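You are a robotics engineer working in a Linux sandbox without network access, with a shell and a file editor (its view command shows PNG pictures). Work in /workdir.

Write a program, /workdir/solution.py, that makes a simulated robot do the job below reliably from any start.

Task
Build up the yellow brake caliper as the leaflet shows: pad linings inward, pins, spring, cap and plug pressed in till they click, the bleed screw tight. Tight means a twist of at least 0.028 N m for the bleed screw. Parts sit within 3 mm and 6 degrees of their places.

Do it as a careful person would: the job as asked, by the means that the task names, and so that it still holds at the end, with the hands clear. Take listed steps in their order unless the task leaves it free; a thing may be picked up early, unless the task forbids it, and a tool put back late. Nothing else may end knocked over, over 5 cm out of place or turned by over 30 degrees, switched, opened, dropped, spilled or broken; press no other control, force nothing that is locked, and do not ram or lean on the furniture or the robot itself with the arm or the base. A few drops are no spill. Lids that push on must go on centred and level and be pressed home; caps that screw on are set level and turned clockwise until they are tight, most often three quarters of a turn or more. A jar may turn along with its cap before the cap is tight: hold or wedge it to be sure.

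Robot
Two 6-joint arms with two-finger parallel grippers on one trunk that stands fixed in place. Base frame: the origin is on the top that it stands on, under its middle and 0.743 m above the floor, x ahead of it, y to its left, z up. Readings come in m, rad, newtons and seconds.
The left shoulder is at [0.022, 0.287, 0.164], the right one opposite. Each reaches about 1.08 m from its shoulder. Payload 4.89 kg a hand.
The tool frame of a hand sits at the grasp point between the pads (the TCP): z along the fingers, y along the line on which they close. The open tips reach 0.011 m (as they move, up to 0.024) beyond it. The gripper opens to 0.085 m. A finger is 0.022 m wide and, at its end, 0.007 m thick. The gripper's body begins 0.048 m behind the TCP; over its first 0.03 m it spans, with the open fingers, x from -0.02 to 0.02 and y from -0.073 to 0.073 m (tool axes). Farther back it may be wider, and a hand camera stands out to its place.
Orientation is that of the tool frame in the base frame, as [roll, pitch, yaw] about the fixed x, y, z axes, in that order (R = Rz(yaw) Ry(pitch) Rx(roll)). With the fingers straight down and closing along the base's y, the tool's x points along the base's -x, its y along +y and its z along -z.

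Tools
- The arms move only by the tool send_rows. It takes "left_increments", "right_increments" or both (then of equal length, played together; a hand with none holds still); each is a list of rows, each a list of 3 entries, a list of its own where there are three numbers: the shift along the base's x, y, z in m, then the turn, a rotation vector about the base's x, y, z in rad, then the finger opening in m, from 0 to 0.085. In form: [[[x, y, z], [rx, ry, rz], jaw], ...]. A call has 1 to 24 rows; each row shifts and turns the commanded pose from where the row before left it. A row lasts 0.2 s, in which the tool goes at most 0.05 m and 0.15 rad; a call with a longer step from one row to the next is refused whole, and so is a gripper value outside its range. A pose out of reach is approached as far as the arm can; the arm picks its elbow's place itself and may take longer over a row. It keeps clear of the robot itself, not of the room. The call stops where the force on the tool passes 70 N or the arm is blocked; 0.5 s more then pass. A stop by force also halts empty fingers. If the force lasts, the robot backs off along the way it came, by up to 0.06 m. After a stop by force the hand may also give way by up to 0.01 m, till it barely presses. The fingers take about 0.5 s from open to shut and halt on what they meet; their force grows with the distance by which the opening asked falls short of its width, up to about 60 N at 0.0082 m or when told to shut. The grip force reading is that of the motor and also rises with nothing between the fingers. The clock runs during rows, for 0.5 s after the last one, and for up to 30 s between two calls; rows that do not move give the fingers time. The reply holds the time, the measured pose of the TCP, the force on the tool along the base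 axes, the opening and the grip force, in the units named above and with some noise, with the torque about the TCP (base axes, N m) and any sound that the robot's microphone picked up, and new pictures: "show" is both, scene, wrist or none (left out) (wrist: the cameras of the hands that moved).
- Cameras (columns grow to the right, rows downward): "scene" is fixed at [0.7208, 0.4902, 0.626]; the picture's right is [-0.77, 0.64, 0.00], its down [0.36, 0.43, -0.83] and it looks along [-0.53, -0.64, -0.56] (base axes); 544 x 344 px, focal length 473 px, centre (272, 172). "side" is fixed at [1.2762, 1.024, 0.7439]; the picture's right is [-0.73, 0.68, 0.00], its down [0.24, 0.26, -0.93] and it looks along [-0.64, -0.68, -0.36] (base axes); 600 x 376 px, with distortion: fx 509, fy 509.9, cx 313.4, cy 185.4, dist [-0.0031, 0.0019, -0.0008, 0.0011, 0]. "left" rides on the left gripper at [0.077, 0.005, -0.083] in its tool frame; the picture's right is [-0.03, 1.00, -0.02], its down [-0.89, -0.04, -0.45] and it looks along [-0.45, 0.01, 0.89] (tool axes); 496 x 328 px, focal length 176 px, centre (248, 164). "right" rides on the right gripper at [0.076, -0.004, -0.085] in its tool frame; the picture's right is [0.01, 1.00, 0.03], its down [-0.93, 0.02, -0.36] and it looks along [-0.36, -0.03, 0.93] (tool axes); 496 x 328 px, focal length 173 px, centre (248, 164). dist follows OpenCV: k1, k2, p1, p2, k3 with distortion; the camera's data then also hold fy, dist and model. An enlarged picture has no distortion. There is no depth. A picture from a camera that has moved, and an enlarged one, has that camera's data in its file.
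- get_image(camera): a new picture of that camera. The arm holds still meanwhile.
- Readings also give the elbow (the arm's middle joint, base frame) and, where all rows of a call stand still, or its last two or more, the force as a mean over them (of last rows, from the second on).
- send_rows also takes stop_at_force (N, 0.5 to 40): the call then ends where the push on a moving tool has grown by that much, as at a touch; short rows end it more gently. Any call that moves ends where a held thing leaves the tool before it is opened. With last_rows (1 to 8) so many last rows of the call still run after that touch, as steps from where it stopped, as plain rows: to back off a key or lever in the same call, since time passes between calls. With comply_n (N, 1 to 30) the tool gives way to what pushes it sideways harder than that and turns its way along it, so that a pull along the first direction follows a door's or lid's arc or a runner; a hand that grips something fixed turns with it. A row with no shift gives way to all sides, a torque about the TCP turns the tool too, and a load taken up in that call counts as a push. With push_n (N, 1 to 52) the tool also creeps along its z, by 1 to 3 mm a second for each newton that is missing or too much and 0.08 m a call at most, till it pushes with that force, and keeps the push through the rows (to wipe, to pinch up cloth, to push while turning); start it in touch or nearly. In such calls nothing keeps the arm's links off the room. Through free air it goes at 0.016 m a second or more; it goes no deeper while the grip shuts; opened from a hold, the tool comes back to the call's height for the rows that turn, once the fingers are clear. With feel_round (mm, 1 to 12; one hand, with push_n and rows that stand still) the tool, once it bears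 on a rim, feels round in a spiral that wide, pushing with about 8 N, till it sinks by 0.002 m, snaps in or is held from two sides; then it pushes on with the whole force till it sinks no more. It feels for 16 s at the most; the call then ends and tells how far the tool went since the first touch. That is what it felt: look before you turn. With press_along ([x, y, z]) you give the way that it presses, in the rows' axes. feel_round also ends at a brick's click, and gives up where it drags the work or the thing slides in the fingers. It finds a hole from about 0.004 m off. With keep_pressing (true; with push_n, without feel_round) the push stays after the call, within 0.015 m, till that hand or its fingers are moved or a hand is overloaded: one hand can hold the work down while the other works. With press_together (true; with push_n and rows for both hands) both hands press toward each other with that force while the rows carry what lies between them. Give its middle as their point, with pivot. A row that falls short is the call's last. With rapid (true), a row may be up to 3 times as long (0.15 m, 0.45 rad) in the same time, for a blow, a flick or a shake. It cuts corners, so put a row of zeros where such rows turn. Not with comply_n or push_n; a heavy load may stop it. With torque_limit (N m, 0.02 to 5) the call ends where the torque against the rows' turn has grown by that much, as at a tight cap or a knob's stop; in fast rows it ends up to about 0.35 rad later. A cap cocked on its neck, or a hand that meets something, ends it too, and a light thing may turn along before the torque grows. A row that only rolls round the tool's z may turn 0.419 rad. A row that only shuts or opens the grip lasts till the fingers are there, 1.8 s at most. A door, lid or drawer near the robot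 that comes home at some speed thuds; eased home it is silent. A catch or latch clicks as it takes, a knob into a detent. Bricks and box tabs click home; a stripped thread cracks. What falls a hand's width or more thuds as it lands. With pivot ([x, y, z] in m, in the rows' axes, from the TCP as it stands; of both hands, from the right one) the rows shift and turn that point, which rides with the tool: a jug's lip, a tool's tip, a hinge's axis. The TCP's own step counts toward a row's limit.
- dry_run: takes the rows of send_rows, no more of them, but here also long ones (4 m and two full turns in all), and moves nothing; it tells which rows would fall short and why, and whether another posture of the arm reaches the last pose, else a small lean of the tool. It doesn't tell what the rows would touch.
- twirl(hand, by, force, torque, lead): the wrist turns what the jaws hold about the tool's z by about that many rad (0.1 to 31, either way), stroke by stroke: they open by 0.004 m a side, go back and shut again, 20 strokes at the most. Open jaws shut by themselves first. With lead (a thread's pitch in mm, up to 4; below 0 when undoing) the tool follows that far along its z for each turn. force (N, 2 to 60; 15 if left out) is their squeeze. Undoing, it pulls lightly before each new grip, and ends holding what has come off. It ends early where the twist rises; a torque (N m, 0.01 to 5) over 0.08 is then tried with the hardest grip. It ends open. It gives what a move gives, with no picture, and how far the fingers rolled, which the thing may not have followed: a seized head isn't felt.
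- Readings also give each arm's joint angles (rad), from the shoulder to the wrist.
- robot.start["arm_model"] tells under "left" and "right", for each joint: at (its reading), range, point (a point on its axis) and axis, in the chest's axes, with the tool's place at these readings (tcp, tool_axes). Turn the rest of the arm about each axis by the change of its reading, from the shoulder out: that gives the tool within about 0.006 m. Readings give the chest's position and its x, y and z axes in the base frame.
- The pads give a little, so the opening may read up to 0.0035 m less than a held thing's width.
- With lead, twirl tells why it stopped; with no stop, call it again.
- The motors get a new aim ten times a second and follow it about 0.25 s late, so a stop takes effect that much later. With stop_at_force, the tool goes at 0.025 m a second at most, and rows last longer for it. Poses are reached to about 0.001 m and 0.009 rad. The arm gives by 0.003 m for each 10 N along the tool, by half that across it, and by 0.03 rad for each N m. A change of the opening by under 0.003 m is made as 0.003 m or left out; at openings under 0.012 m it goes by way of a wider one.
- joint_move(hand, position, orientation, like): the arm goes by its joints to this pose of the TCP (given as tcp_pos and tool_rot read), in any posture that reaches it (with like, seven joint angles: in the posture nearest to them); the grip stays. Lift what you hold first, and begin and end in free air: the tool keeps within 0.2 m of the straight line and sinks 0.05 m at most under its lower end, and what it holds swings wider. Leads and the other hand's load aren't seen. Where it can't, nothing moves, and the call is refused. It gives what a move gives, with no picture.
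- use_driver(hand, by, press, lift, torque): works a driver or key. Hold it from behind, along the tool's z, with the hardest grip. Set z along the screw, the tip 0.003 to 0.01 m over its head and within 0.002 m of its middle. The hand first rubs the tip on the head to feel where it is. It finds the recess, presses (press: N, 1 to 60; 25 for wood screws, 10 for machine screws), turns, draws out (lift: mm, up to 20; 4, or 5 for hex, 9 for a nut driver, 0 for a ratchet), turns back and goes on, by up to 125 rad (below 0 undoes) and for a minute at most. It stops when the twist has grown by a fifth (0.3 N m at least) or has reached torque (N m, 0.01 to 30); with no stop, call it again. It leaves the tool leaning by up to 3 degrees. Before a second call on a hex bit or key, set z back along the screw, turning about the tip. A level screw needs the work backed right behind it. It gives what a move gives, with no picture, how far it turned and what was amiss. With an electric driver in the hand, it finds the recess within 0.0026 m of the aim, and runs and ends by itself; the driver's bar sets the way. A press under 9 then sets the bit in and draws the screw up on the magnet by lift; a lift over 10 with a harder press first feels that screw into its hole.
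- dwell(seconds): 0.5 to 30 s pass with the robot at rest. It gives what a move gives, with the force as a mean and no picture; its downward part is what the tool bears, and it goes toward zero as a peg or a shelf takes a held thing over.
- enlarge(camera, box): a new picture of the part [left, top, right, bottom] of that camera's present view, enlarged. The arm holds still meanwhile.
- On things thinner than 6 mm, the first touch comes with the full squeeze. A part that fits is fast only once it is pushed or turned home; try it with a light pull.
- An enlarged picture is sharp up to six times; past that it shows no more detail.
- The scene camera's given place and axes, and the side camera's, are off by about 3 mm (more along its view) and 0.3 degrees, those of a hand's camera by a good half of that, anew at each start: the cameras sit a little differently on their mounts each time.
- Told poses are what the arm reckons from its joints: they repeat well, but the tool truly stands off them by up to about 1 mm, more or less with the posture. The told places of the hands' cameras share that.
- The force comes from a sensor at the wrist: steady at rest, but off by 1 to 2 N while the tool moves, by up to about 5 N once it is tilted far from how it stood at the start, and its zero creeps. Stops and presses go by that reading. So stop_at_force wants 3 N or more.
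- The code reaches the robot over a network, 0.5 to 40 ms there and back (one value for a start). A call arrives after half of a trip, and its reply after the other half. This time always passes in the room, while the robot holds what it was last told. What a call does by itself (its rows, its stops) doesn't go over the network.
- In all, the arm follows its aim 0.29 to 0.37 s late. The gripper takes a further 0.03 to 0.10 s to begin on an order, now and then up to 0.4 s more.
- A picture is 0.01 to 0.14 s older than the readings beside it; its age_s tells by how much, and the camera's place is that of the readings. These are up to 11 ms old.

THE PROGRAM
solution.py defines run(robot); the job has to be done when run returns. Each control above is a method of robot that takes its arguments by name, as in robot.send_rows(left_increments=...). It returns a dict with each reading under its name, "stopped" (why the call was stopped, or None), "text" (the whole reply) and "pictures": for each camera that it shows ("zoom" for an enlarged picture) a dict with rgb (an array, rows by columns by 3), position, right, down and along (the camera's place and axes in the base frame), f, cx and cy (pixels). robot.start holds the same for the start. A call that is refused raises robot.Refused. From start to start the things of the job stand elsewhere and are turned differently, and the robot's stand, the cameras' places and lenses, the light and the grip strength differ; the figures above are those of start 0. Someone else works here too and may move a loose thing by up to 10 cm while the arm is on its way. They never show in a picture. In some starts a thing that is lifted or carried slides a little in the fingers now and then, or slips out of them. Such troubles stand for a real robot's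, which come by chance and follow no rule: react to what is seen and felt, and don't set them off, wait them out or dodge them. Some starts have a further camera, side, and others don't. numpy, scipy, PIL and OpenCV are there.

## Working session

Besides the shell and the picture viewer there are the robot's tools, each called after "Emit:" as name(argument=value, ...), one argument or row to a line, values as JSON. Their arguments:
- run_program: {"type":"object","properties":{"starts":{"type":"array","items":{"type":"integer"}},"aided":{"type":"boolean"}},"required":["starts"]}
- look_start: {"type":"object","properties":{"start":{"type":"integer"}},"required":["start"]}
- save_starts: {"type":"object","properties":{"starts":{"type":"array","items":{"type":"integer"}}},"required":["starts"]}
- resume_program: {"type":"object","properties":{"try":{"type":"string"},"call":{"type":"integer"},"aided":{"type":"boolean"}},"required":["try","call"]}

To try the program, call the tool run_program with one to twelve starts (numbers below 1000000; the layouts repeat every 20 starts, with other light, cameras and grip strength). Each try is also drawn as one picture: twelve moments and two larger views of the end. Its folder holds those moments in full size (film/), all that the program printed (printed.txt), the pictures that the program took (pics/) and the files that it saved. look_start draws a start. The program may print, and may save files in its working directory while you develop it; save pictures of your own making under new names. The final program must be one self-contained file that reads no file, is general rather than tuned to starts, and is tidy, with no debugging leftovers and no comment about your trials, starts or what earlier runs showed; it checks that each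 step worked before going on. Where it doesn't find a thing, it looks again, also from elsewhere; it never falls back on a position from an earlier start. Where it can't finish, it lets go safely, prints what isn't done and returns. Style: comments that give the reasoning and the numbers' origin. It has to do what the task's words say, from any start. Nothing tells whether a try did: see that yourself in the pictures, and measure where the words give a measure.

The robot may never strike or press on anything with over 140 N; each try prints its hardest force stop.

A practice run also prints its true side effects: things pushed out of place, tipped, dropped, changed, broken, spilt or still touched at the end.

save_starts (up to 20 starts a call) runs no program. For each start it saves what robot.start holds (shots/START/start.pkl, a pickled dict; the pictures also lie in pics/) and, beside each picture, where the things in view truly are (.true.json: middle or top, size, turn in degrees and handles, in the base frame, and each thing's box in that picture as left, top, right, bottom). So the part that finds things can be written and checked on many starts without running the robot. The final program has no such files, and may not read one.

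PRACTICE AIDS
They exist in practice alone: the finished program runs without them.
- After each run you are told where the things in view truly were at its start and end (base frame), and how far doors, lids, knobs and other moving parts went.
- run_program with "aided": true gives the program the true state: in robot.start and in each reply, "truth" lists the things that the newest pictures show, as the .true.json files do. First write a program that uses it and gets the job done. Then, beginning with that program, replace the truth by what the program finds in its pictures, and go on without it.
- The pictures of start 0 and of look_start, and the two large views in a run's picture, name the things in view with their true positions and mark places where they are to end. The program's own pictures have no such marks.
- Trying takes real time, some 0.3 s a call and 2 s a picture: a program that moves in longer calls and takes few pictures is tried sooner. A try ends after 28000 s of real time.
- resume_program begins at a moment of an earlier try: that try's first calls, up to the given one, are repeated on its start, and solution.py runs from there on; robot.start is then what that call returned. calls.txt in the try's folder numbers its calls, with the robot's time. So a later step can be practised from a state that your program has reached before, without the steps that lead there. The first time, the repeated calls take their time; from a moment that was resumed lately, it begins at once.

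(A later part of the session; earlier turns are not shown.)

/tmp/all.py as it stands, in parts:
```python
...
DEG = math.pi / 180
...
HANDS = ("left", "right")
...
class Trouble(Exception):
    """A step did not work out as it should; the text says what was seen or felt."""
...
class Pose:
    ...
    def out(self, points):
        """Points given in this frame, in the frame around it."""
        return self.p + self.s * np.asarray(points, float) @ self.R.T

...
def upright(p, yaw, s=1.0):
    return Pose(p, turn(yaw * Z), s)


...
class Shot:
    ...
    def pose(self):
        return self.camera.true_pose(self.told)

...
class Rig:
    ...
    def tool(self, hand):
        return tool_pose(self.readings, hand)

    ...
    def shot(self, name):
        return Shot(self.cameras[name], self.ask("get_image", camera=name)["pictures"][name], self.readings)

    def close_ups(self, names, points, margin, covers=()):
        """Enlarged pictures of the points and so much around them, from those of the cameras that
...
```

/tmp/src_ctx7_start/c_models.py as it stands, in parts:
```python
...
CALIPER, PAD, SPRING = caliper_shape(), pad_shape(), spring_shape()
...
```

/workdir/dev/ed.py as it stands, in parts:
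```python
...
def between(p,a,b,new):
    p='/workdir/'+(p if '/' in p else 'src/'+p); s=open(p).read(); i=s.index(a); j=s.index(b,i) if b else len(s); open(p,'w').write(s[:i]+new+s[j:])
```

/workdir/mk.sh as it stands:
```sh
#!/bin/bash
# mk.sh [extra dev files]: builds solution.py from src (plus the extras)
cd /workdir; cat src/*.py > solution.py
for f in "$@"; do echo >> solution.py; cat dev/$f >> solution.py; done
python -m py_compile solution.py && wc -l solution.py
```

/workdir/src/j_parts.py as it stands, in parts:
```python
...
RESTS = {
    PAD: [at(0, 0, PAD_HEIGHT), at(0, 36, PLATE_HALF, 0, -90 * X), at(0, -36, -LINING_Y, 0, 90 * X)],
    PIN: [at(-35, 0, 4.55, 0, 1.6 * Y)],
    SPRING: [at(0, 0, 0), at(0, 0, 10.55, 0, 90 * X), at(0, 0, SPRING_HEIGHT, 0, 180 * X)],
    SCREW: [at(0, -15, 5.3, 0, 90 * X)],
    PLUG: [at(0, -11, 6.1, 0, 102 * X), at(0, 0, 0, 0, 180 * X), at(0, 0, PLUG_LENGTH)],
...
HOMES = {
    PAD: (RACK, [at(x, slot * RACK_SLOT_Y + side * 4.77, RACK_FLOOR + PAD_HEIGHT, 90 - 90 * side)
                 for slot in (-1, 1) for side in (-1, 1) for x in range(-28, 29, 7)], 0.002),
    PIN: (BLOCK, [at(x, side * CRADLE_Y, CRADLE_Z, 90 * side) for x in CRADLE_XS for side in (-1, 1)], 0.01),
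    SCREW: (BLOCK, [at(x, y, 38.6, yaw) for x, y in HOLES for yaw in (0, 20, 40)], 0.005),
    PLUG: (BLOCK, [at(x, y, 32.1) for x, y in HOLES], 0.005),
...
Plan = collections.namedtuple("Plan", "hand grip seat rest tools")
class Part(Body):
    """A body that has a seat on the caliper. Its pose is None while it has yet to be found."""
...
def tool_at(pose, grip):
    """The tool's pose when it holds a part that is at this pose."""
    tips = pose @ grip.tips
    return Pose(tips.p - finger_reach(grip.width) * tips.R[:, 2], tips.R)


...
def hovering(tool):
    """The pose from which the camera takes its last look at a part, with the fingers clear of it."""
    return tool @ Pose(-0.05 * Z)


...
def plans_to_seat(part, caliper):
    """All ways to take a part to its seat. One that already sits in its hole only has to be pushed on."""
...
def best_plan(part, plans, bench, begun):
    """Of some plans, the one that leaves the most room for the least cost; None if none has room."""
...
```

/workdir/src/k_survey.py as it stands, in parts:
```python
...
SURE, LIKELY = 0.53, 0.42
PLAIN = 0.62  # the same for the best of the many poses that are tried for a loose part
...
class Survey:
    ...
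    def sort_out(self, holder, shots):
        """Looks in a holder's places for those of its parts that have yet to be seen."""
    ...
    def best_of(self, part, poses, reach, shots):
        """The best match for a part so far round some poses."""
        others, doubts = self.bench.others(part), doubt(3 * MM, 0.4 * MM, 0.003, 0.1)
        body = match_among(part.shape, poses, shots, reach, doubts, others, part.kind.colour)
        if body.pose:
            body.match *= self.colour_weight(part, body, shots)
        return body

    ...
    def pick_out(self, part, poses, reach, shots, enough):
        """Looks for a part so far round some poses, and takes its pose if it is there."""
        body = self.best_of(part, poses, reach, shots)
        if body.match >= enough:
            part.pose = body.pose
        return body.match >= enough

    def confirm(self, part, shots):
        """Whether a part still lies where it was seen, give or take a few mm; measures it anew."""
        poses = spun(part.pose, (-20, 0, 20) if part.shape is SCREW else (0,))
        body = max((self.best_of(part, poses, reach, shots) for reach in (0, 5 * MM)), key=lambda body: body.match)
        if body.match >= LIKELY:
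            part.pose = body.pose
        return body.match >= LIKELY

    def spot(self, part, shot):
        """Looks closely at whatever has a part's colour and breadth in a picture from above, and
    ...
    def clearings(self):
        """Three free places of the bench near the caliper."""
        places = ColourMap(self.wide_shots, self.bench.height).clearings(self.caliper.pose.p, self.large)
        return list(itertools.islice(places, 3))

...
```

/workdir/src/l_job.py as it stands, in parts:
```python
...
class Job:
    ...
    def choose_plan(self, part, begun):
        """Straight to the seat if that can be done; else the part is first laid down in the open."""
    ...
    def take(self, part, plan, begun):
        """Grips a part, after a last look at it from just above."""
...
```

```bash
cd /workdir && grep -n "SCREW\|PRINT\|BLOCK" runs/038_start67/trace.txt | head -50 | cut -c1-170; cat src/e_vision.py
```

```text
18:  11.7  fit#13 match_among BLOCK [258.4, 190.3, -10.0] [0.0, -0.0, 126.4] s1.019 d[-0.7, 0.8, -0.1] m0.69 n2587 ['sc13', 'ri14', 'le15', 'si16']
19:  11.7  fit#14 match_among BLOCK [258.5, 190.5, -10.1] [-0.0, 0.0, -53.5] s1.019 d[-0.6, 0.9, -0.1] m0.57 n2566 ['sc13', 'ri14', 'le15', 'si16']
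20:  11.7  fit#15 match_among BLOCK [258.4, 190.3, -10.0] [0.0, -0.0, 126.4] s1.019 d[-0.7, -6.3, -0.1] m0.69 n2588 ['sc13', 'ri14', 'le15', 'si16']
21:  11.7  fit#16 match_among BLOCK [258.5, 190.5, -10.1] [-0.0, 0.0, -53.5] s1.019 d[-0.6, -2.6, -0.1] m0.56 n2566 ['sc13', 'ri14', 'le15', 'si16']
22:  11.7  fit#17 right_way_round BLOCK [258.6, 190.5, -10.1] [-0.0, 0.0, -53.4] s1.019 d[0.1, 0.2, -0.0] m0.56 n2569 ['sc13', 'ri14', 'le15', 'si16']
23:  11.7  fit#18 right_way_round BLOCK [258.4, 190.3, -10.0] [-0.0, -0.0, 126.3] s1.019 d[-0.0, -0.1, 0.1] m0.71 n2592 ['sc13', 'ri14', 'le15', 'si16']
42:  28.4  fit#33 follow BLOCK [259.2, 189.5, -9.8] [0.0, -0.0, 126.5] s1.019 d[0.8, -0.8, 0.2] m0.67 n475 ['ri21']
50:  28.4  fit#41 match_among SCREW [212.6, 184.5, 29.6] [0.0, -0.0, 166.5] s1.019 d[-0.3, -0.4, 0.0] m0.34 n42 ['ri21']
51:  28.4  fit#42 match_among SCREW [212.5, 184.6, 29.6] [0.0, 0.0, 126.4] s1.019 d[-0.4, -0.3, 0.0] m0.39 n43 ['ri21']
52:  28.4  fit#43 match_among SCREW [211.6, 187.1, 29.6] [0.0, -0.0, 146.5] s1.019 d[-1.3, 0.7, 0.0] m0.22 n38 ['ri21']
53:  28.4  fit#44 match_among SCREW [186.1, 217.6, 29.6] [-0.0, 0.0, 146.5] s1.019 d[0.6, -0.1, -0.0] m0.21 n41 ['ri21']
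68:  28.4  fit#59 match_among SCREW [245.4, 161.6, 16.2] [90.0, 0.0, -137.4] s1.019 d[-1.2, -0.3, 0.0] m0.29 n128 ['ri23']
69:  28.4  fit#60 match_among SCREW [268.4, 139.4, 16.2] [90.0, 0.0, 44.9] s1.019 d[-0.1, -0.6, 0.0] m0.24 n114 ['ri23']
70:  28.4  fit#61 match_among SCREW [246.6, 162.3, 16.2] [90.0, -0.0, -150.4] s1.019 d[0.0, -0.5, 0.0] m0.14 n116 ['ri23']
71:  28.4  fit#62 match_among SCREW [277.6, 134.4, 16.2] [90.0, -0.0, 30.5] s1.019 d[-0.4, 0.1, 0.0] m0.04 n188 ['ri23']
72:  28.4  fit#63 match_among SCREW [274.4, 121.8, 14.7] [90.0, 0.0, -137.7] s1.019 d[-1.5, 1.1, -0.0] m0.23 n114 ['ri24']
73:  28.4  fit#64 match_among SCREW [273.6, 101.8, 14.7] [90.0, 0.0, -59.8] s1.019 d[1.7, 1.4, -0.0] m0.11 n151 ['ri24']
74:  28.4  fit#65 match_among SCREW [275.4, 122.5, 14.7] [90.0, -0.0, -149.2] s1.019 d[-0.6, 0.9, -0.0] m0.18 n104 ['ri24']
75:  28.4  fit#66 match_among SCREW [262.2, 101.8, 14.7] [90.0, 0.0, -45.1] s1.019 d[0.5, -0.0, -0.0] m0.09 n123 ['ri24']
76:  28.4  fit#67 match_among SCREW [314.0, 153.6, 28.2] [90.0, 0.0, -136.3] s1.019 d[-0.0, -0.2, 0.0] m0.17 n246 ['ri25']
77:  28.4  fit#68 match_among SCREW [319.2, 154.8, 28.2] [90.0, -0.0, 134.2] s1.019 d[0.6, -0.6, -0.0] m0.27 n251 ['ri25']
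78:  28.4  fit#69 match_among SCREW [314.3, 156.2, 28.2] [90.0, -0.0, -151.9] s1.019 d[0.3, 1.6, -0.0] m0.20 n248 ['ri25']
79:  28.4  fit#70 match_among SCREW [325.7, 138.7, 28.2] [90.0, -0.0, 31.3] s1.019 d[0.9, -0.1, 0.0] m0.19 n267 ['ri25']
80:  28.4  fit#71 match_among SCREW [285.1, 190.6, 14.7] [90.0, -0.0, -132.9] s1.019 d[-1.6, -1.0, 0.0] m0.30 n142 ['ri26']
81:  28.4  fit#72 match_among SCREW [285.9, 191.9, 14.7] [90.0, -0.0, -144.7] s1.019 d[-0.8, -0.6, 0.0] m0.17 n129 ['ri26']
82:  28.4  fit#73 match_among SCREW [316.0, 162.7, 14.7] [90.0, 0.0, 31.3] s1.019 d[-0.4, 0.3, -0.0] m0.01 n177 ['ri26']
83:  28.4  fit#74 match_among SCREW [320.1, 165.4, 14.7] [90.0, 0.0, 44.5] s1.019 d[0.4, 0.6, 0.0] m0.04 n193 ['ri26']
84:  28.4  fit#75 match_among SCREW [217.3, 197.4, 14.7] [90.0, 0.0, 151.0] s1.019 d[0.5, 0.2, -0.0] m0.15 n215 ['ri27']
85:  28.4  fit#76 match_among SCREW [220.9, 194.9, 14.7] [90.0, 0.0, 135.7] s1.019 d[0.9, 0.1, -0.0] m0.20 n220 ['ri27']
86:  28.4  fit#77 match_among SCREW [201.5, 169.5, 14.7] [90.0, -0.0, -30.1] s1.019 d[0.3, -0.8, 0.0] m0.17 n225 ['ri27']
87:  28.4  fit#78 match_among SCREW [198.3, 172.7, 14.7] [90.0, 0.0, -46.4] s1.019 d[0.2, -0.1, -0.0] m0.14 n224 ['ri27']
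88:  28.4  fit#79 match_among SCREW [335.5, 162.3, 14.7] [90.0, -0.0, -149.0] s1.019 d[-0.7, 0.4, -0.0] m0.09 n187 ['ri28']
89:  28.4  fit#80 match_among SCREW [334.6, 161.4, 14.7] [90.0, -0.0, -135.5] s1.019 d[-0.1, 0.4, 0.0] m0.09 n193 ['ri28']
90:  28.4  fit#81 match_among SCREW [356.7, 149.0, 14.7] [90.0, 0.0, 104.7] s1.019 d[-2.4, -0.3, -0.0] m0.04 n176 ['ri28']
91:  28.4  fit#82 match_among SCREW [317.2, 165.3, 14.7] [90.0, -0.0, -105.4] s1.019 d[0.9, 0.2, 0.0] m0.08 n184 ['ri28']
92:  28.4  fit#83 match_among SCREW [285.1, 190.6, 14.7] [90.0, -0.0, -132.7] s1.019 d[-1.0, 0.9, 0.0] m0.29 n140 ['ri29']
93:  28.4  fit#84 match_among SCREW [287.5, 192.4, 14.7] [90.0, 0.0, -149.9] s1.019 d[-0.1, 0.3, 0.0] m0.19 n137 ['ri29']
94:  28.4  fit#85 match_among SCREW [308.2, 168.5, 14.7] [90.0, 0.0, 44.6] s1.019 d[0.2, -0.8, 0.0] m0.22 n130 ['ri29']
95:  28.4  fit#86 match_among SCREW [303.0, 153.7, 14.7] [90.0, 0.0, 14.6] s1.019 d[0.3, 1.1, -0.0] m0.03 n197 ['ri29']
96:  28.4  fit#87 match_among SCREW [339.7, -2.4, 56.2] [90.0, 0.0, -150.1] s1.019 d[-0.3, -0.3, 0.0] m0.18 n28 ['ri30']
97:  28.4  fit#88 match_among SCREW [335.3, -14.9, 56.2] [90.0, 0.0, -30.3] s1.019 d[0.1, -0.0, 0.0] m0.23 n13 ['ri30']
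98:  28.4  fit#89 match_among SCREW [325.5, -24.2, 56.2] [90.0, -0.0, -43.7] s1.019 d[-1.8, 0.9, -0.0] m0.43 n23 ['ri30']
99:  28.4  fit#90 match_among SCREW [351.9, -6.1, 56.2] [90.0, 0.0, 120.0] s1.019 d[0.2, 0.2, -0.0] m0.06 n17 ['ri30']
106:  43.0  fit#92 match_among SCREW [495.1, -231.1, 16.7] [90.0, 0.0, -135.1] s1.019 d[-0.8, 1.5, 0.0] m0.22 n190 ['ri37']
107:  43.0  fit#93 match_among SCREW [509.3, -263.3, 16.7] [90.0, 0.0, 1.4] s1.019 d[0.9, 0.5, 0.0] m0.22 n185 ['ri37']
108:  43.0  fit#94 match_among SCREW [508.6, -232.1, 16.7] [90.0, 0.0, -177.9] s1.019 d[0.1, 0.6, 0.0] m0.23 n192 ['ri37']
109:  43.0  fit#95 match_among SCREW [519.1, -256.7, 16.7] [90.0, -0.0, 45.2] s1.019 d[-0.3, 0.9, 0.0] m0.18 n192 ['ri37']
110:  43.0  fit#96 match_among SCREW [512.9, -262.5, 23.7] [90.0, 0.0, -72.0] s1.019 d[-0.3, -1.5, -0.0] m0.16 n236 ['ri38']
111:  43.0  fit#97 match_among SCREW [516.1, -266.2, 23.7] [90.0, 0.0, -62.0] s1.019 d[-0.3, 0.2, -0.0] m0.19 n233 ['ri38']
112:  43.0  fit#98 match_among SCREW [536.2, -254.1, 23.7] [90.0, -0.0, 118.4] s1.019 d[0.9, -0.2, 0.0] m0.19 n246 ['ri38']
# ---------------------------------------------------------------------------------------------
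# Measuring: a shape's edges are drawn onto those in the pictures, by least squares
# ---------------------------------------------------------------------------------------------

def tool_pose(readings, hand):
    return Pose(readings[f"{hand}_tcp_pos"],
                Rotation.from_euler("xyz", readings[f"{hand}_tool_rot"]).as_matrix())


class Camera:
    """Holds how far a camera truly sits from where it is told to, in its own axes, and the gains
    that take its colour cast away."""

    def __init__(self, name, picture):
        self.name, self.gains = name, np.ones(3)
        self.f, self.centre = picture["f"], np.array([picture["cx"], picture["cy"]], float)
        self.size = np.array(picture["rgb"].shape[1::-1], float)
        self.reset()

    def reset(self):
        """Back to the stated errors: 3 mm (more along the view) and 0.3 degrees, half on a hand."""
        stated = np.array([3 * MM, 3 * MM, 6 * MM] + [0.3 * DEG] * 3) * (0.6 if self.name in HANDS else 1)
        self.error, self.knowledge = np.zeros(6), np.diag(stated ** -2)

    def true_pose(self, told):
        return told @ Pose(self.error[:3], turn(self.error[3:]))


class Shot:
    """One picture, with how the arms stood when it was taken."""

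    def __init__(self, camera, picture, readings):
        self.camera = camera
        self.tools = {hand: tool_pose(readings, hand) for hand in HANDS}
        self.fingers = {hand: Body(gripper_shape(round(readings[f"{hand}_finger_gap"], 4)), Pose(), hand)
                        for hand in HANDS}
        postures = [Posture(hand, self.tools[hand]) for hand in HANDS]
        self.arms = np.vstack([balls * (1, 1, 1, 0.85) for posture in postures for balls in posture.arm] +
                              [posture.carried(hand_balls(0)[:4]) for posture in postures
                               if posture.hand != camera.name])
        self.rgb = np.asarray(picture["rgb"], np.uint8)
        self.size = np.array(self.rgb.shape[1::-1])
        # The told centre counts from the picture's corner, an index from its first pixel's middle.
        self.f, self.centre = picture["f"], np.array([picture["cx"], picture["cy"]]) - 0.5
        if picture.get("dist") is not None:
            plain = np.array([[self.f, 0, self.centre[0]], [0, self.f, self.centre[1]], Z])
            lens = plain.copy()
            lens[1, 1] = picture.get("fy", self.f)
            self.rgb = cv2.undistort(self.rgb, lens, np.array(picture["dist"], float), None, plain)
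        axes = np.column_stack([picture["right"], picture["down"], picture["along"]])
        self.told = Pose(picture["position"], axes)

    @property
    def pose(self):
        return self.camera.true_pose(self.told)

    def project(self, points):
        local = self.pose.into(points)
        return self.centre + self.f * local[..., :2] / np.maximum(local[..., 2:], 1e-4)

    def at_height(self, pixel, heights):
        """The points at these heights that lie on a pixel's ray."""
        eye, ray = self.pose.p, self.pose.R @ (*(pixel - self.centre) / self.f, 1)
        return eye + np.multiply.outer((heights - eye[2]) / ray[2], ray)

    def inside(self, pixels, border=2):
        return np.all((pixels >= border) & (pixels <= self.size - 1 - border), axis=-1)

    def smooth(self, blur):
        """The blurred picture, and the colour slope per pixel that its grain alone gives."""
        image = cv2.GaussianBlur(self.rgb.astype(np.float32), (0, 0), blur)
        grain = np.median(np.linalg.norm(np.diff(image[::4], axis=1), axis=2))
        return image, max(float(grain), 0.3 / blur)

    def shows(self, points, covers=(), own=None):
        """Which points lie in the picture and are hidden neither by the robot nor by the covers."""
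        eye = self.pose.p
        shown = self.inside(self.project(points), 3)
        rays, balls = points[shown] - eye, self.arms[:, :3] - eye
        depths = unit(rays) @ balls.T
        between = (depths > 0) & (depths < np.linalg.norm(rays, axis=1, keepdims=True))
        shown[shown] = ~np.any(between & (np.sum(balls ** 2, 1) - depths ** 2 < self.arms[:, 3] ** 2), 1)
        for cover in (*self.fingers.values(), Body(MAST_VIEW, Pose()), *covers):
            if cover is not own:
                frame = cover.pose_in(self)
                shown[shown] = ~cover.shape.hides(frame.into(eye), frame.into(points[shown]))
        return shown

    def scale(self, point):
        """Pixels per metre at that point."""
        return self.f / max(self.pose.into(point)[2], 0.02)


def sample(image, pixels):
    """The picture's values at pixel places of any array shape."""
    flat = np.asarray(pixels, np.float32).reshape(-1, 2).clip(-1e4, 1e4)
    grid = np.vstack([flat, np.zeros((1024 - len(flat) % 1024, 2), np.float32)]).reshape(-1, 1024, 2)
    values = cv2.remap(image, grid, None, cv2.INTER_LINEAR, borderMode=cv2.BORDER_REPLICATE)
    return values.reshape(-1, *image.shape[2:])[:len(flat)].reshape(
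        np.shape(pixels)[:-1] + image.shape[2:])


class Body:
    """A shape at a pose: in the base frame, or in the tool frame of the hand that carries it."""

    def __init__(self, shape, pose, hand=None):
        self.shape, self.pose, self.hand = shape, pose, hand
        self.match = 0.0  # the share of its visible edges that the last fit found in the pictures
        self.points = 0   # how many edge points that was judged on

    def pose_in(self, shot):
        return shot.tools[self.hand] @ self.pose if self.hand else self.pose


def doubt(shift=0.0, rise=0.0, lean=0.0, yaw=0.0, size=0.0):
    """How far a pose may be off before a fit: x, y, z, the turns about them, and the size."""
    return np.array([shift, shift, rise, lean, lean, yaw, size])


def outline(body, shot, others=(), spacing=3.0):
    """The body's visible edge points: in space, in the picture, and the edges' normals there."""
    pose = body.pose_in(shot)
    points, ways = body.shape.edges(pose.into(shot.pose.p), spacing / shot.scale(pose.out(body.shape.middle)))
    points, ways = pose.out(points), ways @ pose.R.T
    keep = shot.shows(points, others, body)
    points, ways = points[keep], ways[keep]
    pixels = shot.project(points)
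    along = unit(shot.project(points + 1e-4 * ways) - pixels)
    return points, pixels, along[:, ::-1] * (1, -1)


def nearest_edges(shot, pixels, normals, reach):
    """Along each normal, the offset in pixels of the likeliest edge, and how clear it is (0..1)."""
    step = max(0.5, reach / 12)
    blur = 0.7 if step < 0.9 else 1.4 if step < 2 else 2.8
    image, grain = shot.smooth(blur)
    count = math.ceil(reach / step) + 2
    offsets = np.arange(-count, count + 1) * step
    along = normals[:, None, ::-1] * (2 * blur, -2 * blur)
    line = pixels[:, None] + offsets[:, None] * normals[:, None]
    before, on, after = (sample(image, line + side * along) for side in (-1, 0, 1))
    profile = (before + on + after) / 3
    slope = np.linalg.norm(profile[:, 2:] - profile[:, :-2], axis=2) / (2 * step)
    # An edge that crosses ours, or mere texture, changes along ours as well.
    sideways = np.linalg.norm(after - before, axis=2)[:, 2:-2] / (4 * blur)
    offsets = offsets[2:-2]
    left, peak, right = slope[:, :-2], slope[:, 1:-1], slope[:, 2:]
    strength = np.where((peak > left) & (peak >= right), peak - 1.5 * sideways - grain, 0).clip(0)
    best = (np.sqrt(strength) * np.exp(-(offsets / reach) ** 2)).argmax(1)
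    left, peak, right, strength = (v[np.arange(len(best)), best] for v in (left, peak, right, strength))
    between = 0.5 * (left - right) / np.minimum(left - 2 * peak + right, -1e-6)
    return offsets[best] + step * between.clip(-0.5, 0.5), (strength / (3 * grain + 1.5 / blur)).clip(0, 1)


def edge_equations(body, shot, others, reach):
    """For each edge point: its miss in pixels, a weight, and how the miss changes with the body's
    7 and the camera's 6 unknowns. The last value is the reach in pixels."""
    pose, camera = body.pose_in(shot), shot.pose
    points, pixels, normals = outline(body, shot, others)
    if not len(points):
        return None
    local = camera.into(points)
    pixel_reach = max(1.8, reach * shot.f / np.median(local[:, 2]))
    misses, weights = nearest_edges(shot, pixels, normals, pixel_reach)
    pull = np.column_stack([normals, -np.sum(normals * local[:, :2], 1) / local[:, 2]])
    pull *= shot.f / local[:, 2:]
    frame = shot.tools[body.hand].R if body.hand else np.eye(3)
    push, arm = pull @ camera.R.T @ frame, (points - pose.p) @ frame
    by_body = np.column_stack([push, np.cross(arm, push), np.sum(arm * push, 1)])
    return misses, weights, by_body, np.hstack([-pull, np.cross(pull, local)]), pixel_reach


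# How far a fit searches in each of its rounds, for a body known to 4 mm or to 1.5 mm.
NEAR, FINE = MM * np.array([4, 3, 2, 1.2, 0.7]), MM * np.array([2, 1.2, 0.6])


def fit(body, shots, doubts, reaches, others=(), calibrate=False, hinge=None):
    """Moves the body onto its edges in the shots, searching so far (m) in each round. The doubts
    hold at the origin and along the axes of hinge, where something holds the body there. With
    calibrate, the cameras' mounting errors are solved too, with the finger pads as a gauge."""
    first = body.pose
    cameras = list({shot.camera: None for shot in shots}) if calibrate else []
    errors = [camera.error.copy() for camera in cameras]
    count = 7 + 6 * len(cameras)
    prior = np.zeros((count, count))
    motion = np.eye(7)
    if hinge:
        motion[:3, :3] = motion[3:6, 3:6] = hinge.R.T
        motion[:3, 3:6] = hinge.R.T @ np.cross(np.eye(3), hinge.p - first.p).T
    prior[:7, :7] = motion.T @ np.diag(np.maximum(doubts, 1e-6) ** -2.0) @ motion
    for i, camera in enumerate(cameras):
        prior[7 + 6 * i:13 + 6 * i, 7 + 6 * i:13 + 6 * i] = camera.knowledge
    total, system = np.zeros(count), prior
    for reach in reaches:
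        blocks = []
        for shot in shots:
            gauges = [shot.fingers[shot.camera.name]] if calibrate and shot.camera.name in HANDS else []
            for thing in [body] + gauges:
                found = edge_equations(thing, shot, others, reach)
                if found is None:
                    continue
                misses, weights, by_body, by_camera, pixel_reach = found
                slopes = np.zeros((len(misses), count))
                slopes[:, :7] = by_body * (thing is body)
                if calibrate:
                    at = 7 + 6 * cameras.index(shot.camera)
                    slopes[:, at:at + 6] = by_camera
                blocks.append((misses, weights, slopes, np.full(len(misses), pixel_reach / 3.5)))
        if not blocks:
            break
        misses, weights, slopes, spread = (np.concatenate(v) for v in zip(*blocks))
        step = np.zeros(count)
        for widen in (3, 2, 1.5, 1, 1, 1):
            # Neighbouring points err alike, so each counts for a ninth; far misses for less.
            trust = weights / (9 * spread ** 2) / (1 + ((misses - slopes @ step) / (widen * spread)) ** 2) ** 2
            system = slopes.T @ (slopes * trust[:, None]) + prior
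            step = np.linalg.solve(system, slopes.T @ (trust * misses) - prior @ total)
        total += step
        body.pose = Pose(first.p + total[:3], turn(total[3:6]) @ first.R, first.s * (1 + total[6]))
        for i, camera in enumerate(cameras):
            camera.error = errors[i] + total[7 + 6 * i:13 + 6 * i]
    for i, camera in enumerate(cameras):
        own = slice(7 + 6 * i, 13 + 6 * i)
        camera.knowledge = np.linalg.inv(np.linalg.inv(system)[own, own])
    return judge(body, shots, others)


def calibrated_fit(body, shots, doubts, reaches, others=()):
    """A fit that solves the mounting errors of the shots' cameras afresh."""
    for shot in shots:
        shot.camera.reset()
    return fit(body, shots, doubts, reaches, others, calibrate=True)


def judge(body, shots, others=(), slack=0.35 * MM):
    """Sets and returns the share of the body's edges that lie on an edge in the pictures."""
    hits = [np.zeros(0)]
    for shot in shots:
        found = edge_equations(body, shot, others, 1.5 * slack)
        if found is not None:
            hits.append(found[1] * (np.abs(found[0]) < found[4] / 1.5))
    hits = np.concatenate(hits)
    body.points, body.match = len(hits), float(hits.sum() / max(len(hits), 12))
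    return body.match
```

```bash
cd /workdir/dev && cat ed.py && cat > p6.py <<'EOF'
from ed import *
between('k_survey.py','    def sort_out(','    def best_of(','''    def sort_out(self, holder, shots):
        """Looks in a holder's places for those of its parts that have yet to be seen."""
        for part in self.parts:
            shape, homes, play = HOMES.get(part.shape, (None,) * 3)
            if shape is not holder.shape or part.pose:
                continue
            poses, enough = [holder.pose @ home for home in homes], 0.3 if part.shape is PAD else LIKELY
            body = self.best_of(part, poses, play, shots) if homes else self.spot(part, shots[0])
            if homes and body.match < SURE:  # small parts are only a few pixels across in a view of it all
                points = np.vstack([pose.out(part.shape.patch.corners) for pose in poses])
                closer = self.rig.close_ups([shot.camera.name for shot in shots], points, play)
                body = max(body, self.best_of(part, poses, play, closer or shots), key=lambda body: body.match)
            part.pose = body.pose if body.match >= (enough if homes else PLAIN) else None

''')
between('k_survey.py','    def pick_out(','    def confirm(','')
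between('j_parts.py','def plans_to_lay_down(','def best_plan(','''def resting_poses(part, places):
    """The poses in which a part can be laid down at some places, on its feet or on its side."""
    return [upright(place, yaw * DEG, part.pose.s) @ rest for place in places for rest in RESTS[part.shape][:2]
            for yaw in range(0, 360, 45) if rest.lean < 120 * DEG]


def plans_to_lay_down(part, pose):
    """All ways to take a part to such a pose."""
    for grip in part.kind.grips:
        tools = [tool_at(part.pose, grip), tool_at(pose, grip)]
        if all(tool.lean > 110 * DEG for tool in tools):
            yield from (Plan(hand, grip, None, pose, tools + [hovering(tool) for tool in tools]) for hand in HANDS)


''')
between('l_job.py','    def choose_plan(','    def take(','''    def choose_plan(self, part, begun):
        """Straight to the seat if that can be done; else the part is first laid down where it can."""
        def to_seat(part):
            return best_plan(part, plans_to_seat(part, self.caliper), self.bench, begun)

        plan, laid = to_seat(part), Part(part.name, part.kind, part.seat)
        if plan:
            return plan
        for laid.pose in [] if begun else resting_poses(part, self.survey.clearings()):
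            plan = best_plan(part, plans_to_lay_down(part, laid.pose), self.bench, begun)
            if plan and to_seat(laid):
                return plan
        raise Trouble("neither hand has room to take it")

''')
EOF
python p6.py && cd .. && grep -n "pick_out" src/*.py; grep -n "patch" src/b_shape.py src/c_models.py; cat dev/drop.py; cat dev/debug.py
```

```text
def sub(p,a,b,n=1):
    p='/workdir/'+(p if '/' in p else 'src/'+p); s=open(p).read(); assert s.count(a)>=1,(p,a[:60]); open(p,'w').write(s.replace(a,b) if n==0 else s.replace(a,b,n))
def between(p,a,b,new):
    p='/workdir/'+(p if '/' in p else 'src/'+p); s=open(p).read(); i=s.index(a); j=s.index(b,i) if b else len(s); open(p,'w').write(s[:i]+new+s[j:])
src/b_shape.py:36:    patch: the shape of that piece whose colour tells the thing, where it is not all of one colour."""
src/b_shape.py:38:    def __init__(self, solids, loops=(), blinds=(), patch=None):
src/b_shape.py:39:        edges, self.hulls, self.triangles, self.patch = [], [], [], patch or self
src/c_models.py:98:PIN = Shape([turned(ZERO, 0, [(0, 2.5), (75, 2.5), (PIN_LENGTH, 1)]), PIN_HEAD], patch=Shape([PIN_HEAD]))
src/c_models.py:154:    return Shape(solids, blinds=blinds, patch=Shape(solids))
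# ---- development only: drops each part once ----
_DROPPED=set(); _ci=Job.carry_in
_ONLY=('bleed screw','inlet plug','dust cap'); _DROP=_ONLY[1:]; _ASIDE=(0.006,0.012)
def _carry_in(self,part,plan):
    if part.name in _DROPPED or part.name not in _DROP: return _ci(self,part,plan)
    _DROPPED.add(part.name); rig=self.rig; h=plan.hand
    rng=np.random.default_rng(int(abs(rig.tool(h).p[0])*1e6))
    rig.shift(h,0.032*Z,pace=0.008); a=rng.uniform(0,6.28); d=np.array([math.cos(a),math.sin(a),0]); k=rng.choice(_ASIDE)
    if k: rig.move(h,Pose(rig.tool(h).p+k*d,turn(k*25*d)@rig.tool(h).R))
    rig.grip(h,opening(plan.grip)); rig.shift(h,0.02*Z); rig.grip(h,0)
    raise Trouble(f'DROP {k}')
Job.carry_in=_carry_in
_in=Job.install
def _install(self,part):
    if part.name in _ONLY: _in(self,part)
Job.install=_install
ATTEMPTS=7
# ---- development only: records pictures, calls and fits ----
import pickle, time, traceback
_LOG=open('trace.txt','w'); _SHOTS=[]; _FITS=[]; _T0=time.time(); _RIG=[]
def say(*a):
    print('%6.1f'%(_RIG[0].readings['clock'] if _RIG else 0),*a,file=_LOG,flush=True)
def _pp(p): return f"{(p.p*1000).round(1).tolist()} {(Rotation.from_matrix(p.R).as_euler('xyz')/DEG).round(1).tolist()} s{p.s:.3f}"
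_NAMES={id(v):k for k,v in list(globals().items()) if isinstance(v,Shape)}
_si=Shot.__init__
def _shot_init(self,camera,picture,readings):
    _si(self,camera,picture,readings)
    if _RIG and any(picture is p for p in _RIG[0].pictures.values()): return
    self.n=len(_SHOTS); q=dict(picture); q['rgb']=f'shot{self.n}.png'; cv2.imwrite(q['rgb'],np.asarray(picture['rgb'],np.uint8))
    _SHOTS.append(dict(q,cam=camera.name,read={k:v for k,v in readings.items() if k not in('pictures','text','truth','arm_model')}))
Shot.__init__=_shot_init
_ri=Rig.__init__
def _rig_init(self,robot):
    _ri(self,robot); _RIG.append(self)
Rig.__init__=_rig_init
_fit=fit
def fit(body,shots,doubts,reaches,others=(),calibrate=False,hinge=None):
    before=body.pose; m=_fit(body,shots,doubts,reaches,others,calibrate,hinge)
    name=_NAMES.get(id(body.shape),'?'); caller=traceback.extract_stack(limit=2)[0].name
    _FITS.append(dict(shape=name,pose=(body.pose.p,body.pose.R,body.pose.s),before=(before.p,before.R,before.s),hand=body.hand,shots=[s.n for s in shots],cams=[(s.pose.p,s.pose.R) for s in shots],match=m,caller=caller,
        others=[(_NAMES.get(id(o.shape)),(o.pose.p,o.pose.R,o.pose.s),o.hand) for o in others if o is not body]))
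    say(f' fit#{len(_FITS)-1} {caller} {name} {_pp(body.pose)} d{((body.pose.p-before.p)*1000).round(1).tolist()} m{m:.2f} n{body.points}',[s.camera.name[:2]+str(s.n) for s in shots])
    return m
_call=Rig.call; _N=[0,None]
def _rig_call(self,control,**a):
    r=_call(self,control,**a); l=self.readings; _N[0]+=1
    h=a.get('hand') or next((k.split('_')[0] for k in a if k.endswith('increments')),_N[-1] or 'left'); _N[1:]=[h]
    st=[f.name for f in traceback.extract_stack(limit=7)[:-1] if f.name not in('move','shift','stay')][-2:]
    say(*st,h[0],len(a.get(h+'_increments',[])),{k:v for k,v in a.items() if not k.endswith('increments') and k!='hand'} or '',(np.array(l[h+'_tcp_pos'])*1000).round(1).tolist(),'F',self.force(h).round(1).tolist(),'gap',round(self.gap(h)*1000,1),l[h+'_gripper_force'],*(['T',l[h+'_torque'][2],'j',l[h+'_joint angles'][-1]] if 'tighten' in st else []),
        {k:v for k,v in l.items() if not k.startswith(('left_','right_','chest','stopped in')) and v and 'joints allow' not in k and k not in('clock','text','pictures','truth','arm_model','stops so far')} or '')
    return r
Rig.call=_rig_call
_way=Room.way
def _room_way(self,hand,start,goal,jaw,load,reaches):
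    r=_way(self,hand,start,goal,jaw,load,reaches); say(' way',hand,bearings(hand,start).round(2),bearings(hand,goal).round(2),r and 'room %s top %.2f n %d'%(self.along(hand,r,jaw,load).min(0).round(2),max(p.p[2] for p in r),len(r))); return r
Room.way=_room_way
class _Spy:
    def __init__(s,r): s._r=r
    def __getattr__(s,k): return getattr(s._r,k)
    def dry_run(s,**a):
        r=s._r.dry_run(**a); b=[v for k,v in r.items() if 'fall short' in k]
        if b: say(' DRY',b[0][:400])
        return r
_cp=Job.choose_plan
def _choose_plan(self,part,begun):
    p=_cp(self,part,begun); say('PLAN',part.name,p.hand,'begun'*bool(begun),'REST'*bool(p.rest),'lean %.0f cost %.2f short %.3f'%(part.pose.lean/DEG,p.grip.cost,p.grip.short),[bearings(p.hand,t).round(2).tolist() for t in p.tools[:2]]); return p
Job.choose_plan=_choose_plan
_me=Job.measure
def _measure(self,part,hand):
    r=_me(self,part,hand); say('MEASURE',part.name,'fast'*bool(part.fast),((self.caliper.pose.into(part.pose.p)-part.seat.p)/MM).round(1),round(part.pose.lean/DEG,1)); return r
Job.measure=_measure
_print=print
def print(*a,**k):
    _print(*a,**k)
    if not k: say('PRINT',*a)
_run=run
def run(robot):
    try: _run(_Spy(robot))
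    except Exception: 
        say(traceback.format_exc()); print(traceback.format_exc()[-600:])
    pickle.dump((_SHOTS,_FITS),open('log.pkl','wb'))
    import resource; print('real %.0f s, cpu %.0f, %d pictures, %d MB'%(time.time()-_T0,time.process_time(),len(_SHOTS),resource.getrusage(0).ru_maxrss/1024))
```

```bash
cd /workdir && cat dev/debug.py dev/drop.py > dev/dd.py && ./mk.sh dd.py
```

```text
2250 solution.py
```

Emit:
run_program(
  starts=[67,65,68,66],
)

```text
start 67: the program ran to its end; ended at 443 s after 341 calls; force stops 0; side effects: none; picture: runs/039_start67/film.png
truly, at the start (base frame, m): caliper pad middle [0.51, -0.217, 0.042], turned 116.0 degrees; caliper pad middle [0.449, -0.247, 0.042], turned 116.0 degrees; pad pin middle [0.307, 0.134, 0.024], turned 126.0 degrees; pad pin middle [0.279, 0.173, 0.024], turned 126.0 degrees; pad spring middle [0.312, -0.215, 0.005], turned 114.0 degrees; bleed screw middle [0.21, 0.183, 0.016], turned -77.0 degrees; dust cap middle [0.265, 0.249, 0.019], turned -33.0 degrees; inlet plug middle [0.181, 0.222, 0.013], turned -127.0 degrees; pad rack middle [0.48, -0.232, 0.006], turned 116.0 degrees; leaflet middle [0.178, -0.265, 0.121], turned 125.0 degrees; small parts block middle [0.259, 0.189, 0.008], turned 126.0 degrees
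truly, at the end (base frame, m): caliper pad middle [0.51, -0.217, 0.042], turned 116.0 degrees; caliper pad middle [0.449, -0.247, 0.042], turned 116.0 degrees; pad pin middle [0.308, 0.134, 0.024], turned 126.0 degrees; pad pin middle [0.279, 0.173, 0.024], turned 126.0 degrees; pad spring middle [0.312, -0.215, 0.005], turned 114.0 degrees; bleed screw middle [0.273, -0.016, 0.1], turned -93.0 degrees; dust cap middle [0.273, -0.016, 0.112], turned -32.0 degrees; inlet plug middle [0.344, -0.099, 0.097], turned 145.0 degrees
inlet plug: DROP 0.012
dust cap: the right arm has no free way to [0.265 0.249 0.091]
dust cap: the right arm has no free way to [0.265 0.249 0.091]
dust cap: the right arm has no free way to [0.265 0.249 0.091]
dust cap: DROP 0.012
real 335 s, cpu 39, 67 pictures, 227 MB

start 65: the program ran to its end; ended at 417 s after 346 calls; force stops 0; side effects: none; picture: runs/039_start65/film.png
truly, at the start (base frame, m): caliper pad middle [0.513, -0.416, 0.045], turned 80.0 degrees; caliper pad middle [0.446, -0.405, 0.045], turned 80.0 degrees; pad pin middle [0.531, 0.084, 0.027], turned 91.0 degrees; pad pin middle [0.529, 0.132, 0.027], turned 91.0 degrees; pad spring middle [0.346, -0.381, 0.009], turned 85.0 degrees; bleed screw middle [0.478, 0.18, 0.019], turned 103.0 degrees; dust cap middle [0.562, 0.166, 0.022], turned -71.0 degrees; inlet plug middle [0.477, 0.228, 0.017], turned -113.0 degrees; pad rack middle [0.479, -0.41, 0.01], turned 80.0 degrees; leaflet middle [0.284, 0.026, 0.12], turned 77.0 degrees; small parts block middle [0.523, 0.156, 0.012], turned 91.0 degrees
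truly, at the end (base frame, m): caliper pad middle [0.513, -0.416, 0.045], turned 80.0 degrees; caliper pad middle [0.446, -0.405, 0.045], turned 80.0 degrees; pad pin middle [0.531, 0.084, 0.027], turned 91.0 degrees; pad pin middle [0.529, 0.132, 0.027], turned 91.0 degrees; pad spring middle [0.346, -0.381, 0.009], turned 85.0 degrees; bleed screw middle [0.447, -0.072, 0.104], turned -172.0 degrees; dust cap middle [0.562, 0.166, 0.022], turned -71.0 degrees; inlet plug middle [0.381, 0.26, 0.004], turned 12.0 degrees
inlet plug: DROP 0.006
inlet plug: neither hand has room to take it
inlet plug: neither hand has room to take it
inlet plug: neither hand has room to take it
inlet plug: neither hand has room to take it
inlet plug: neither hand has room to take it
inlet plug: it was not found
Stopped: the inlet plug is not in after 7 attempts. Not fitted: inlet plug, dust cap
real 321 s, cpu 55, 118 pictures, 226 MB

start 68: the program ran to its end; ended at 850 s after 812 calls; force stops 0; side effects: none; picture: runs/039_start68/film.png
truly, at the start (base frame, m): caliper pad middle [0.505, -0.363, 0.05], turned 139.0 degrees; caliper pad middle [0.46, -0.415, 0.05], turned 139.0 degrees; pad pin middle [0.516, 0.032, 0.032], turned 74.0 degrees; pad pin middle [0.529, 0.08, 0.032], turned 74.0 degrees; pad spring middle [0.301, -0.373, 0.013], turned 84.0 degrees; bleed screw middle [0.494, 0.141, 0.024], turned 89.0 degrees; dust cap middle [0.578, 0.101, 0.026], turned -30.0 degrees; inlet plug middle [0.507, 0.189, 0.021], turned 172.0 degrees; leaflet middle [0.279, -0.018, 0.141], turned 84.0 degrees; small parts block middle [0.53, 0.105, 0.016], turned 74.0 degrees; pad rack middle [0.483, -0.389, 0.014], turned 139.0 degrees
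truly, at the end (base frame, m): caliper pad middle [0.505, -0.363, 0.05], turned 139.0 degrees; caliper pad middle [0.46, -0.415, 0.05], turned 139.0 degrees; pad pin middle [0.498, -0.005, 0.032], turned 75.0 degrees; pad pin middle [0.511, 0.042, 0.032], turned 75.0 degrees; pad spring middle [0.301, -0.373, 0.013], turned 84.0 degrees; bleed screw middle [0.451, -0.095, 0.109], turned 166.0 degrees; dust cap middle [0.571, 0.043, 0.026], turned 65.0 degrees; inlet plug middle [0.442, -0.206, 0.106], turned 162.0 degrees
inlet plug: DROP 0.012
inlet plug: the fingers missed it
inlet plug: the fingers missed it
inlet plug: the fingers missed it
dust cap: DROP 0.012
dust cap: neither hand has room to take it
dust cap: neither hand has room to take it
dust cap: neither hand has room to take it
dust cap: neither hand has room to take it
dust cap: neither hand has room to take it
dust cap: neither hand has room to take it
Stopped: the dust cap is not in after 7 attempts. Not fitted: dust cap
real 820 s, cpu 204, 387 pictures, 257 MB

start 66: the program ran to its end; ended at 1312 s after 1051 calls; force stops 0; side effects: none; picture: runs/039_start66/film.png
truly, at the start (base frame, m): caliper pad middle [0.054, 0.135, 0.044], turned 90.0 degrees; caliper pad middle [0.123, 0.135, 0.044], turned 90.0 degrees; pad pin middle [0.221, -0.234, 0.025], turned -83.0 degrees; pad pin middle [0.227, -0.283, 0.025], turned -83.0 degrees; pad spring middle [0.194, 0.23, 0.006], turned -93.0 degrees; bleed screw middle [0.284, -0.326, 0.017], turned -40.0 degrees; dust cap middle [0.198, -0.328, 0.02], turned -157.0 degrees; inlet plug middle [0.29, -0.376, 0.015], turned -92.0 degrees; leaflet middle [0.44, -0.158, 0.129], turned -90.0 degrees; brake cleaner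 can middle [0.564, 0.404, 0.108], turned -78.0 degrees
truly, at the end (base frame, m): caliper pad middle [0.054, 0.135, 0.044], turned 90.0 degrees; caliper pad middle [0.123, 0.135, 0.044], turned 90.0 degrees; pad pin middle [0.221, -0.234, 0.025], turned -82.0 degrees; pad pin middle [0.227, -0.283, 0.025], turned -83.0 degrees; pad spring middle [0.194, 0.23, 0.006], turned -93.0 degrees; bleed screw middle [0.179, -0.108, 0.103], turned -14.0 degrees; dust cap middle [0.182, -0.354, 0.019], turned 19.0 degrees; inlet plug middle [0.181, 0.003, 0.1], turned -166.0 degrees
inlet plug: DROP 0.006
dust cap: DROP 0.012
dust cap: it snags on its way in
dust cap: neither hand has room to take it
dust cap: neither hand has room to take it
dust cap: it snags on its way in
dust cap: it snags on its way in
dust cap: neither hand has room to take it
Stopped: the dust cap is not in after 7 attempts. Not fitted: dust cap
real 1203 s, cpu 239, 476 pictures, 258 MB
```

```bash
cd /workdir && ./mk.sh debug.py && grep -n "way\|DRY\|PLAN\|PRINT" runs/039_start67/trace.txt | tail -32 | cut -c1-260; for s in 65 66 67 68; do echo $s; grep "match_among \(SCREW\|PLUG\|PIN\)" runs/039_start$s/trace.txt | head -28 | awk '{print $4, $(NF-2), $NF}' | tr '\n' ' '; echo; done
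```

```text
2233 solution.py
330: 312.2  way left [0.49 0.23 0.07 2.25] [0.81 0.58 0.15 0.99] room [1. 1.] top 0.17 n 30
357: 331.6 PLAN inlet plug left begun  lean 0 cost 0.00 short 0.000 [[0.84, 0.58, 0.12, -0.02], [0.84, 0.58, 0.12, -0.02]]
358: 331.6  way left [0.74 0.6  0.11 0.91] [ 0.84  0.58  0.17 -0.02] room [1. 1.] top 0.17 n 22
379: 348.6 PLAN dust cap right   lean 0 cost 0.00 short 0.000 [[1.08, 0.69, 0.04, 0.03], [0.79, 0.44, 0.13, 0.08]]
380: 348.6  way left [ 0.84  0.58  0.17 -0.02] [ 0.84  0.27  0.6  -1.5 ] room [1. 1.] top 0.60 n 17
381: 354.3 make_way travel l 17  [139.9, 130.2, 599.3] F [0.4, 0.4, 0.1] gap 22.7 0.5 
382: 354.3  way right [ 1.19  0.27  0.6  -1.51] [1.08 0.69 0.09 0.03] None
383: 354.3 PRINT dust cap: the right arm has no free way to [0.265 0.249 0.091]
384: 354.3 PLAN dust cap right   lean 0 cost 0.00 short 0.000 [[1.08, 0.69, 0.04, -0.49], [0.79, 0.44, 0.13, -0.44]]
385: 354.3  way right [ 1.19  0.27  0.6  -1.51] [ 1.08  0.69  0.09 -0.49] None
386: 354.3 PRINT dust cap: the right arm has no free way to [0.265 0.249 0.091]
387: 354.3 PLAN dust cap right   lean 0 cost 0.00 short 0.000 [[1.08, 0.69, 0.04, 0.55], [0.79, 0.44, 0.13, 0.6]]
388: 354.3  way right [ 1.19  0.27  0.6  -1.51] [1.08 0.69 0.09 0.55] None
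389: 354.3 PRINT dust cap: the right arm has no free way to [0.265 0.249 0.091]
390: 354.3 PLAN dust cap left   lean 0 cost 0.12 short 0.000 [[0.17, 0.24, 0.04, 0.17], [0.84, 0.47, 0.13, -0.03]]
391: 354.3  way left [ 0.84  0.27  0.6  -1.5 ] [0.16 0.24 0.09 0.16] room [1. 1.] top 0.57 n 20
404: 375.7 put_away let_go l 4  [260.7, 250.0, 142.3] F [0.6, -0.1, -0.2] gap 22.7 0.0 
405: 375.7 PRINT dust cap: DROP 0.012
406: 375.7  way left [0.17 0.23 0.14 0.14] [ 0.13  0.27  0.6  -1.5 ] room [1. 1.] top 0.60 n 15
407: 379.7 make_way travel l 15  [310.0, 252.2, 600.0] F [0.3, -0.2, 0.0] gap 22.7 0.1 
408: 379.7  way right [ 1.19  0.27  0.6  -1.51] [ 1.12  0.69  0.18 -1.23] room [1. 1.] top 0.58 n 19
423: 384.1  way right [ 1.12  0.69  0.18 -1.23] [ 0.85  0.67  0.18 -1.51] room [1. 1.] top 0.18 n 7
425: 387.1 PLAN dust cap left   lean 90 cost 1.10 short 0.003 [[0.26, 0.28, 0.04, -0.26], [0.86, 0.45, 0.13, 0.52]]
426: 387.1  way right [ 0.85  0.67  0.18 -1.51] [ 0.85  0.27  0.6  -1.5 ] room [1. 1.] top 0.60 n 19
427: 392.0 make_way travel r 19  [139.0, -128.6, 599.8] F [0.2, 1.0, -0.4] gap 22.7 0.0 
428: 392.0  way left [ 0.13  0.27  0.6  -1.5 ] [ 0.29  0.32  0.07 -0.23] room [1. 1.] top 0.57 n 17
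436: 401.3  way left [ 0.26  0.28  0.07 -0.25] [0.86 0.45 0.17 0.52] room [1. 1.] top 0.17 n 14
465: 417.8 PLAN dust cap left begun  lean 1 cost 0.00 short 0.000 [[0.84, 0.47, 0.14, -0.03], [0.84, 0.47, 0.13, -0.03]]
466: 417.8  way left [0.9  0.43 0.17 0.56] [ 0.84  0.46  0.19 -0.03] room [1. 1.] top 0.19 n 11
493: 436.6  way left [ 0.84  0.46  0.18 -0.03] [ 0.3   0.27  0.6  -1.5 ] room [1. 1.] top 0.60 n 16
495: 441.1  way right [ 0.85  0.27  0.6  -1.5 ] [ 0.3   0.27  0.6  -1.5 ] room [1. 1.] top 0.60 n 6
497: 442.9 PRINT real 335 s, cpu 39, 67 pictures, 227 MB
65
PIN m0.74 ['le21'] PIN m0.60 ['le21'] PIN m0.42 ['le21'] PIN m0.50 ['le21'] PIN m0.60 ['le21'] PIN m0.42 ['le21'] PIN m0.41 ['le21'] SCREW m0.38 ['le21'] SCREW m0.40 ['le21'] SCREW m0.44 ['le21'] SCREW m0.30 ['le21'] SCREW m0.60 ['le22'] SCREW m0.64 ['le22'] SCREW m0.49 ['le22'] SCREW m0.23 ['le22'] PLUG m0.71 ['le21'] PLUG m0.39 ['le21'] SCREW m0.54 ['le28'] SCREW m0.74 ['le28'] SCREW m0.70 ['le28'] SCREW m0.74 ['le28'] SCREW m0.70 ['le28'] SCREW m0.55 ['le28'] PLUG m0.89 ['le35'] PLUG m0.89 ['le35'] PLUG m0.21 ['le36'] PLUG m0.10 ['le36'] PLUG m0.17 ['le37'] 
66
PIN m0.69 ['le21'] PIN m0.67 ['le21'] PIN m0.45 ['le21'] PIN m0.42 ['le21'] PIN m0.67 ['le21'] PIN m0.42 ['le21'] PIN m0.22 ['le21'] SCREW m0.47 ['le21'] SCREW m0.51 ['le21'] SCREW m0.50 ['le21'] SCREW m0.30 ['le21'] SCREW m0.70 ['le22'] SCREW m0.59 ['le22'] SCREW m0.63 ['le22'] SCREW m0.22 ['le22'] PLUG m0.92 ['le21'] PLUG m0.34 ['le21'] SCREW m0.79 ['le28'] SCREW m0.68 ['le28'] SCREW m0.48 ['le28'] SCREW m0.79 ['le28'] SCREW m0.68 ['le28'] SCREW m0.48 ['le28'] PLUG m0.93 ['le35'] PLUG m0.93 ['le35'] PLUG m0.27 ['le36'] PLUG m0.21 ['le36'] PLUG m0.16 ['le37'] 
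67
PIN m0.58 ['ri21'] PIN m0.66 ['ri21'] PIN m0.48 ['ri21'] PIN m0.43 ['ri21'] PIN m0.58 ['ri21'] PIN m0.43 ['ri21'] PIN m0.23 ['ri21'] SCREW m0.36 ['ri21'] SCREW m0.35 ['ri21'] SCREW m0.26 ['ri21'] SCREW m0.22 ['ri21'] SCREW m0.70 ['ri22'] SCREW m0.56 ['ri22'] SCREW m0.52 ['ri22'] SCREW m0.23 ['ri22'] PLUG m0.73 ['ri21'] PLUG m0.39 ['ri21'] SCREW m0.40 ['ri28'] SCREW m0.67 ['ri28'] SCREW m0.39 ['ri28'] SCREW m0.40 ['ri28'] SCREW m0.67 ['ri28'] SCREW m0.39 ['ri28'] PLUG m0.85 ['ri35'] PLUG m0.85 ['ri35'] PLUG m0.24 ['ri36'] PLUG m0.21 ['ri36'] PLUG m0.23 ['ri37'] 
68
PIN m0.73 ['le21'] PIN m0.61 ['le21'] PIN m0.50 ['le21'] PIN m0.45 ['le21'] PIN m0.61 ['le21'] PIN m0.45 ['le21'] PIN m0.34 ['le21'] SCREW m0.69 ['le21'] SCREW m0.66 ['le21'] SCREW m0.57 ['le21'] SCREW m0.28 ['le21'] PLUG m0.86 ['le21'] PLUG m0.42 ['le21'] SCREW m0.85 ['le27'] SCREW m0.84 ['le27'] SCREW m0.46 ['le27'] SCREW m0.85 ['le27'] SCREW m0.84 ['le27'] SCREW m0.31 ['le27'] PLUG m0.95 ['le34'] PLUG m0.95 ['le34'] PLUG m0.21 ['le35'] PLUG m0.18 ['le35'] PLUG m0.12 ['le36'] PLUG m0.16 ['le36'] PLUG m0.87 ['le37'] PLUG m0.87 ['le37'] PLUG m0.22 ['le37'] 
```

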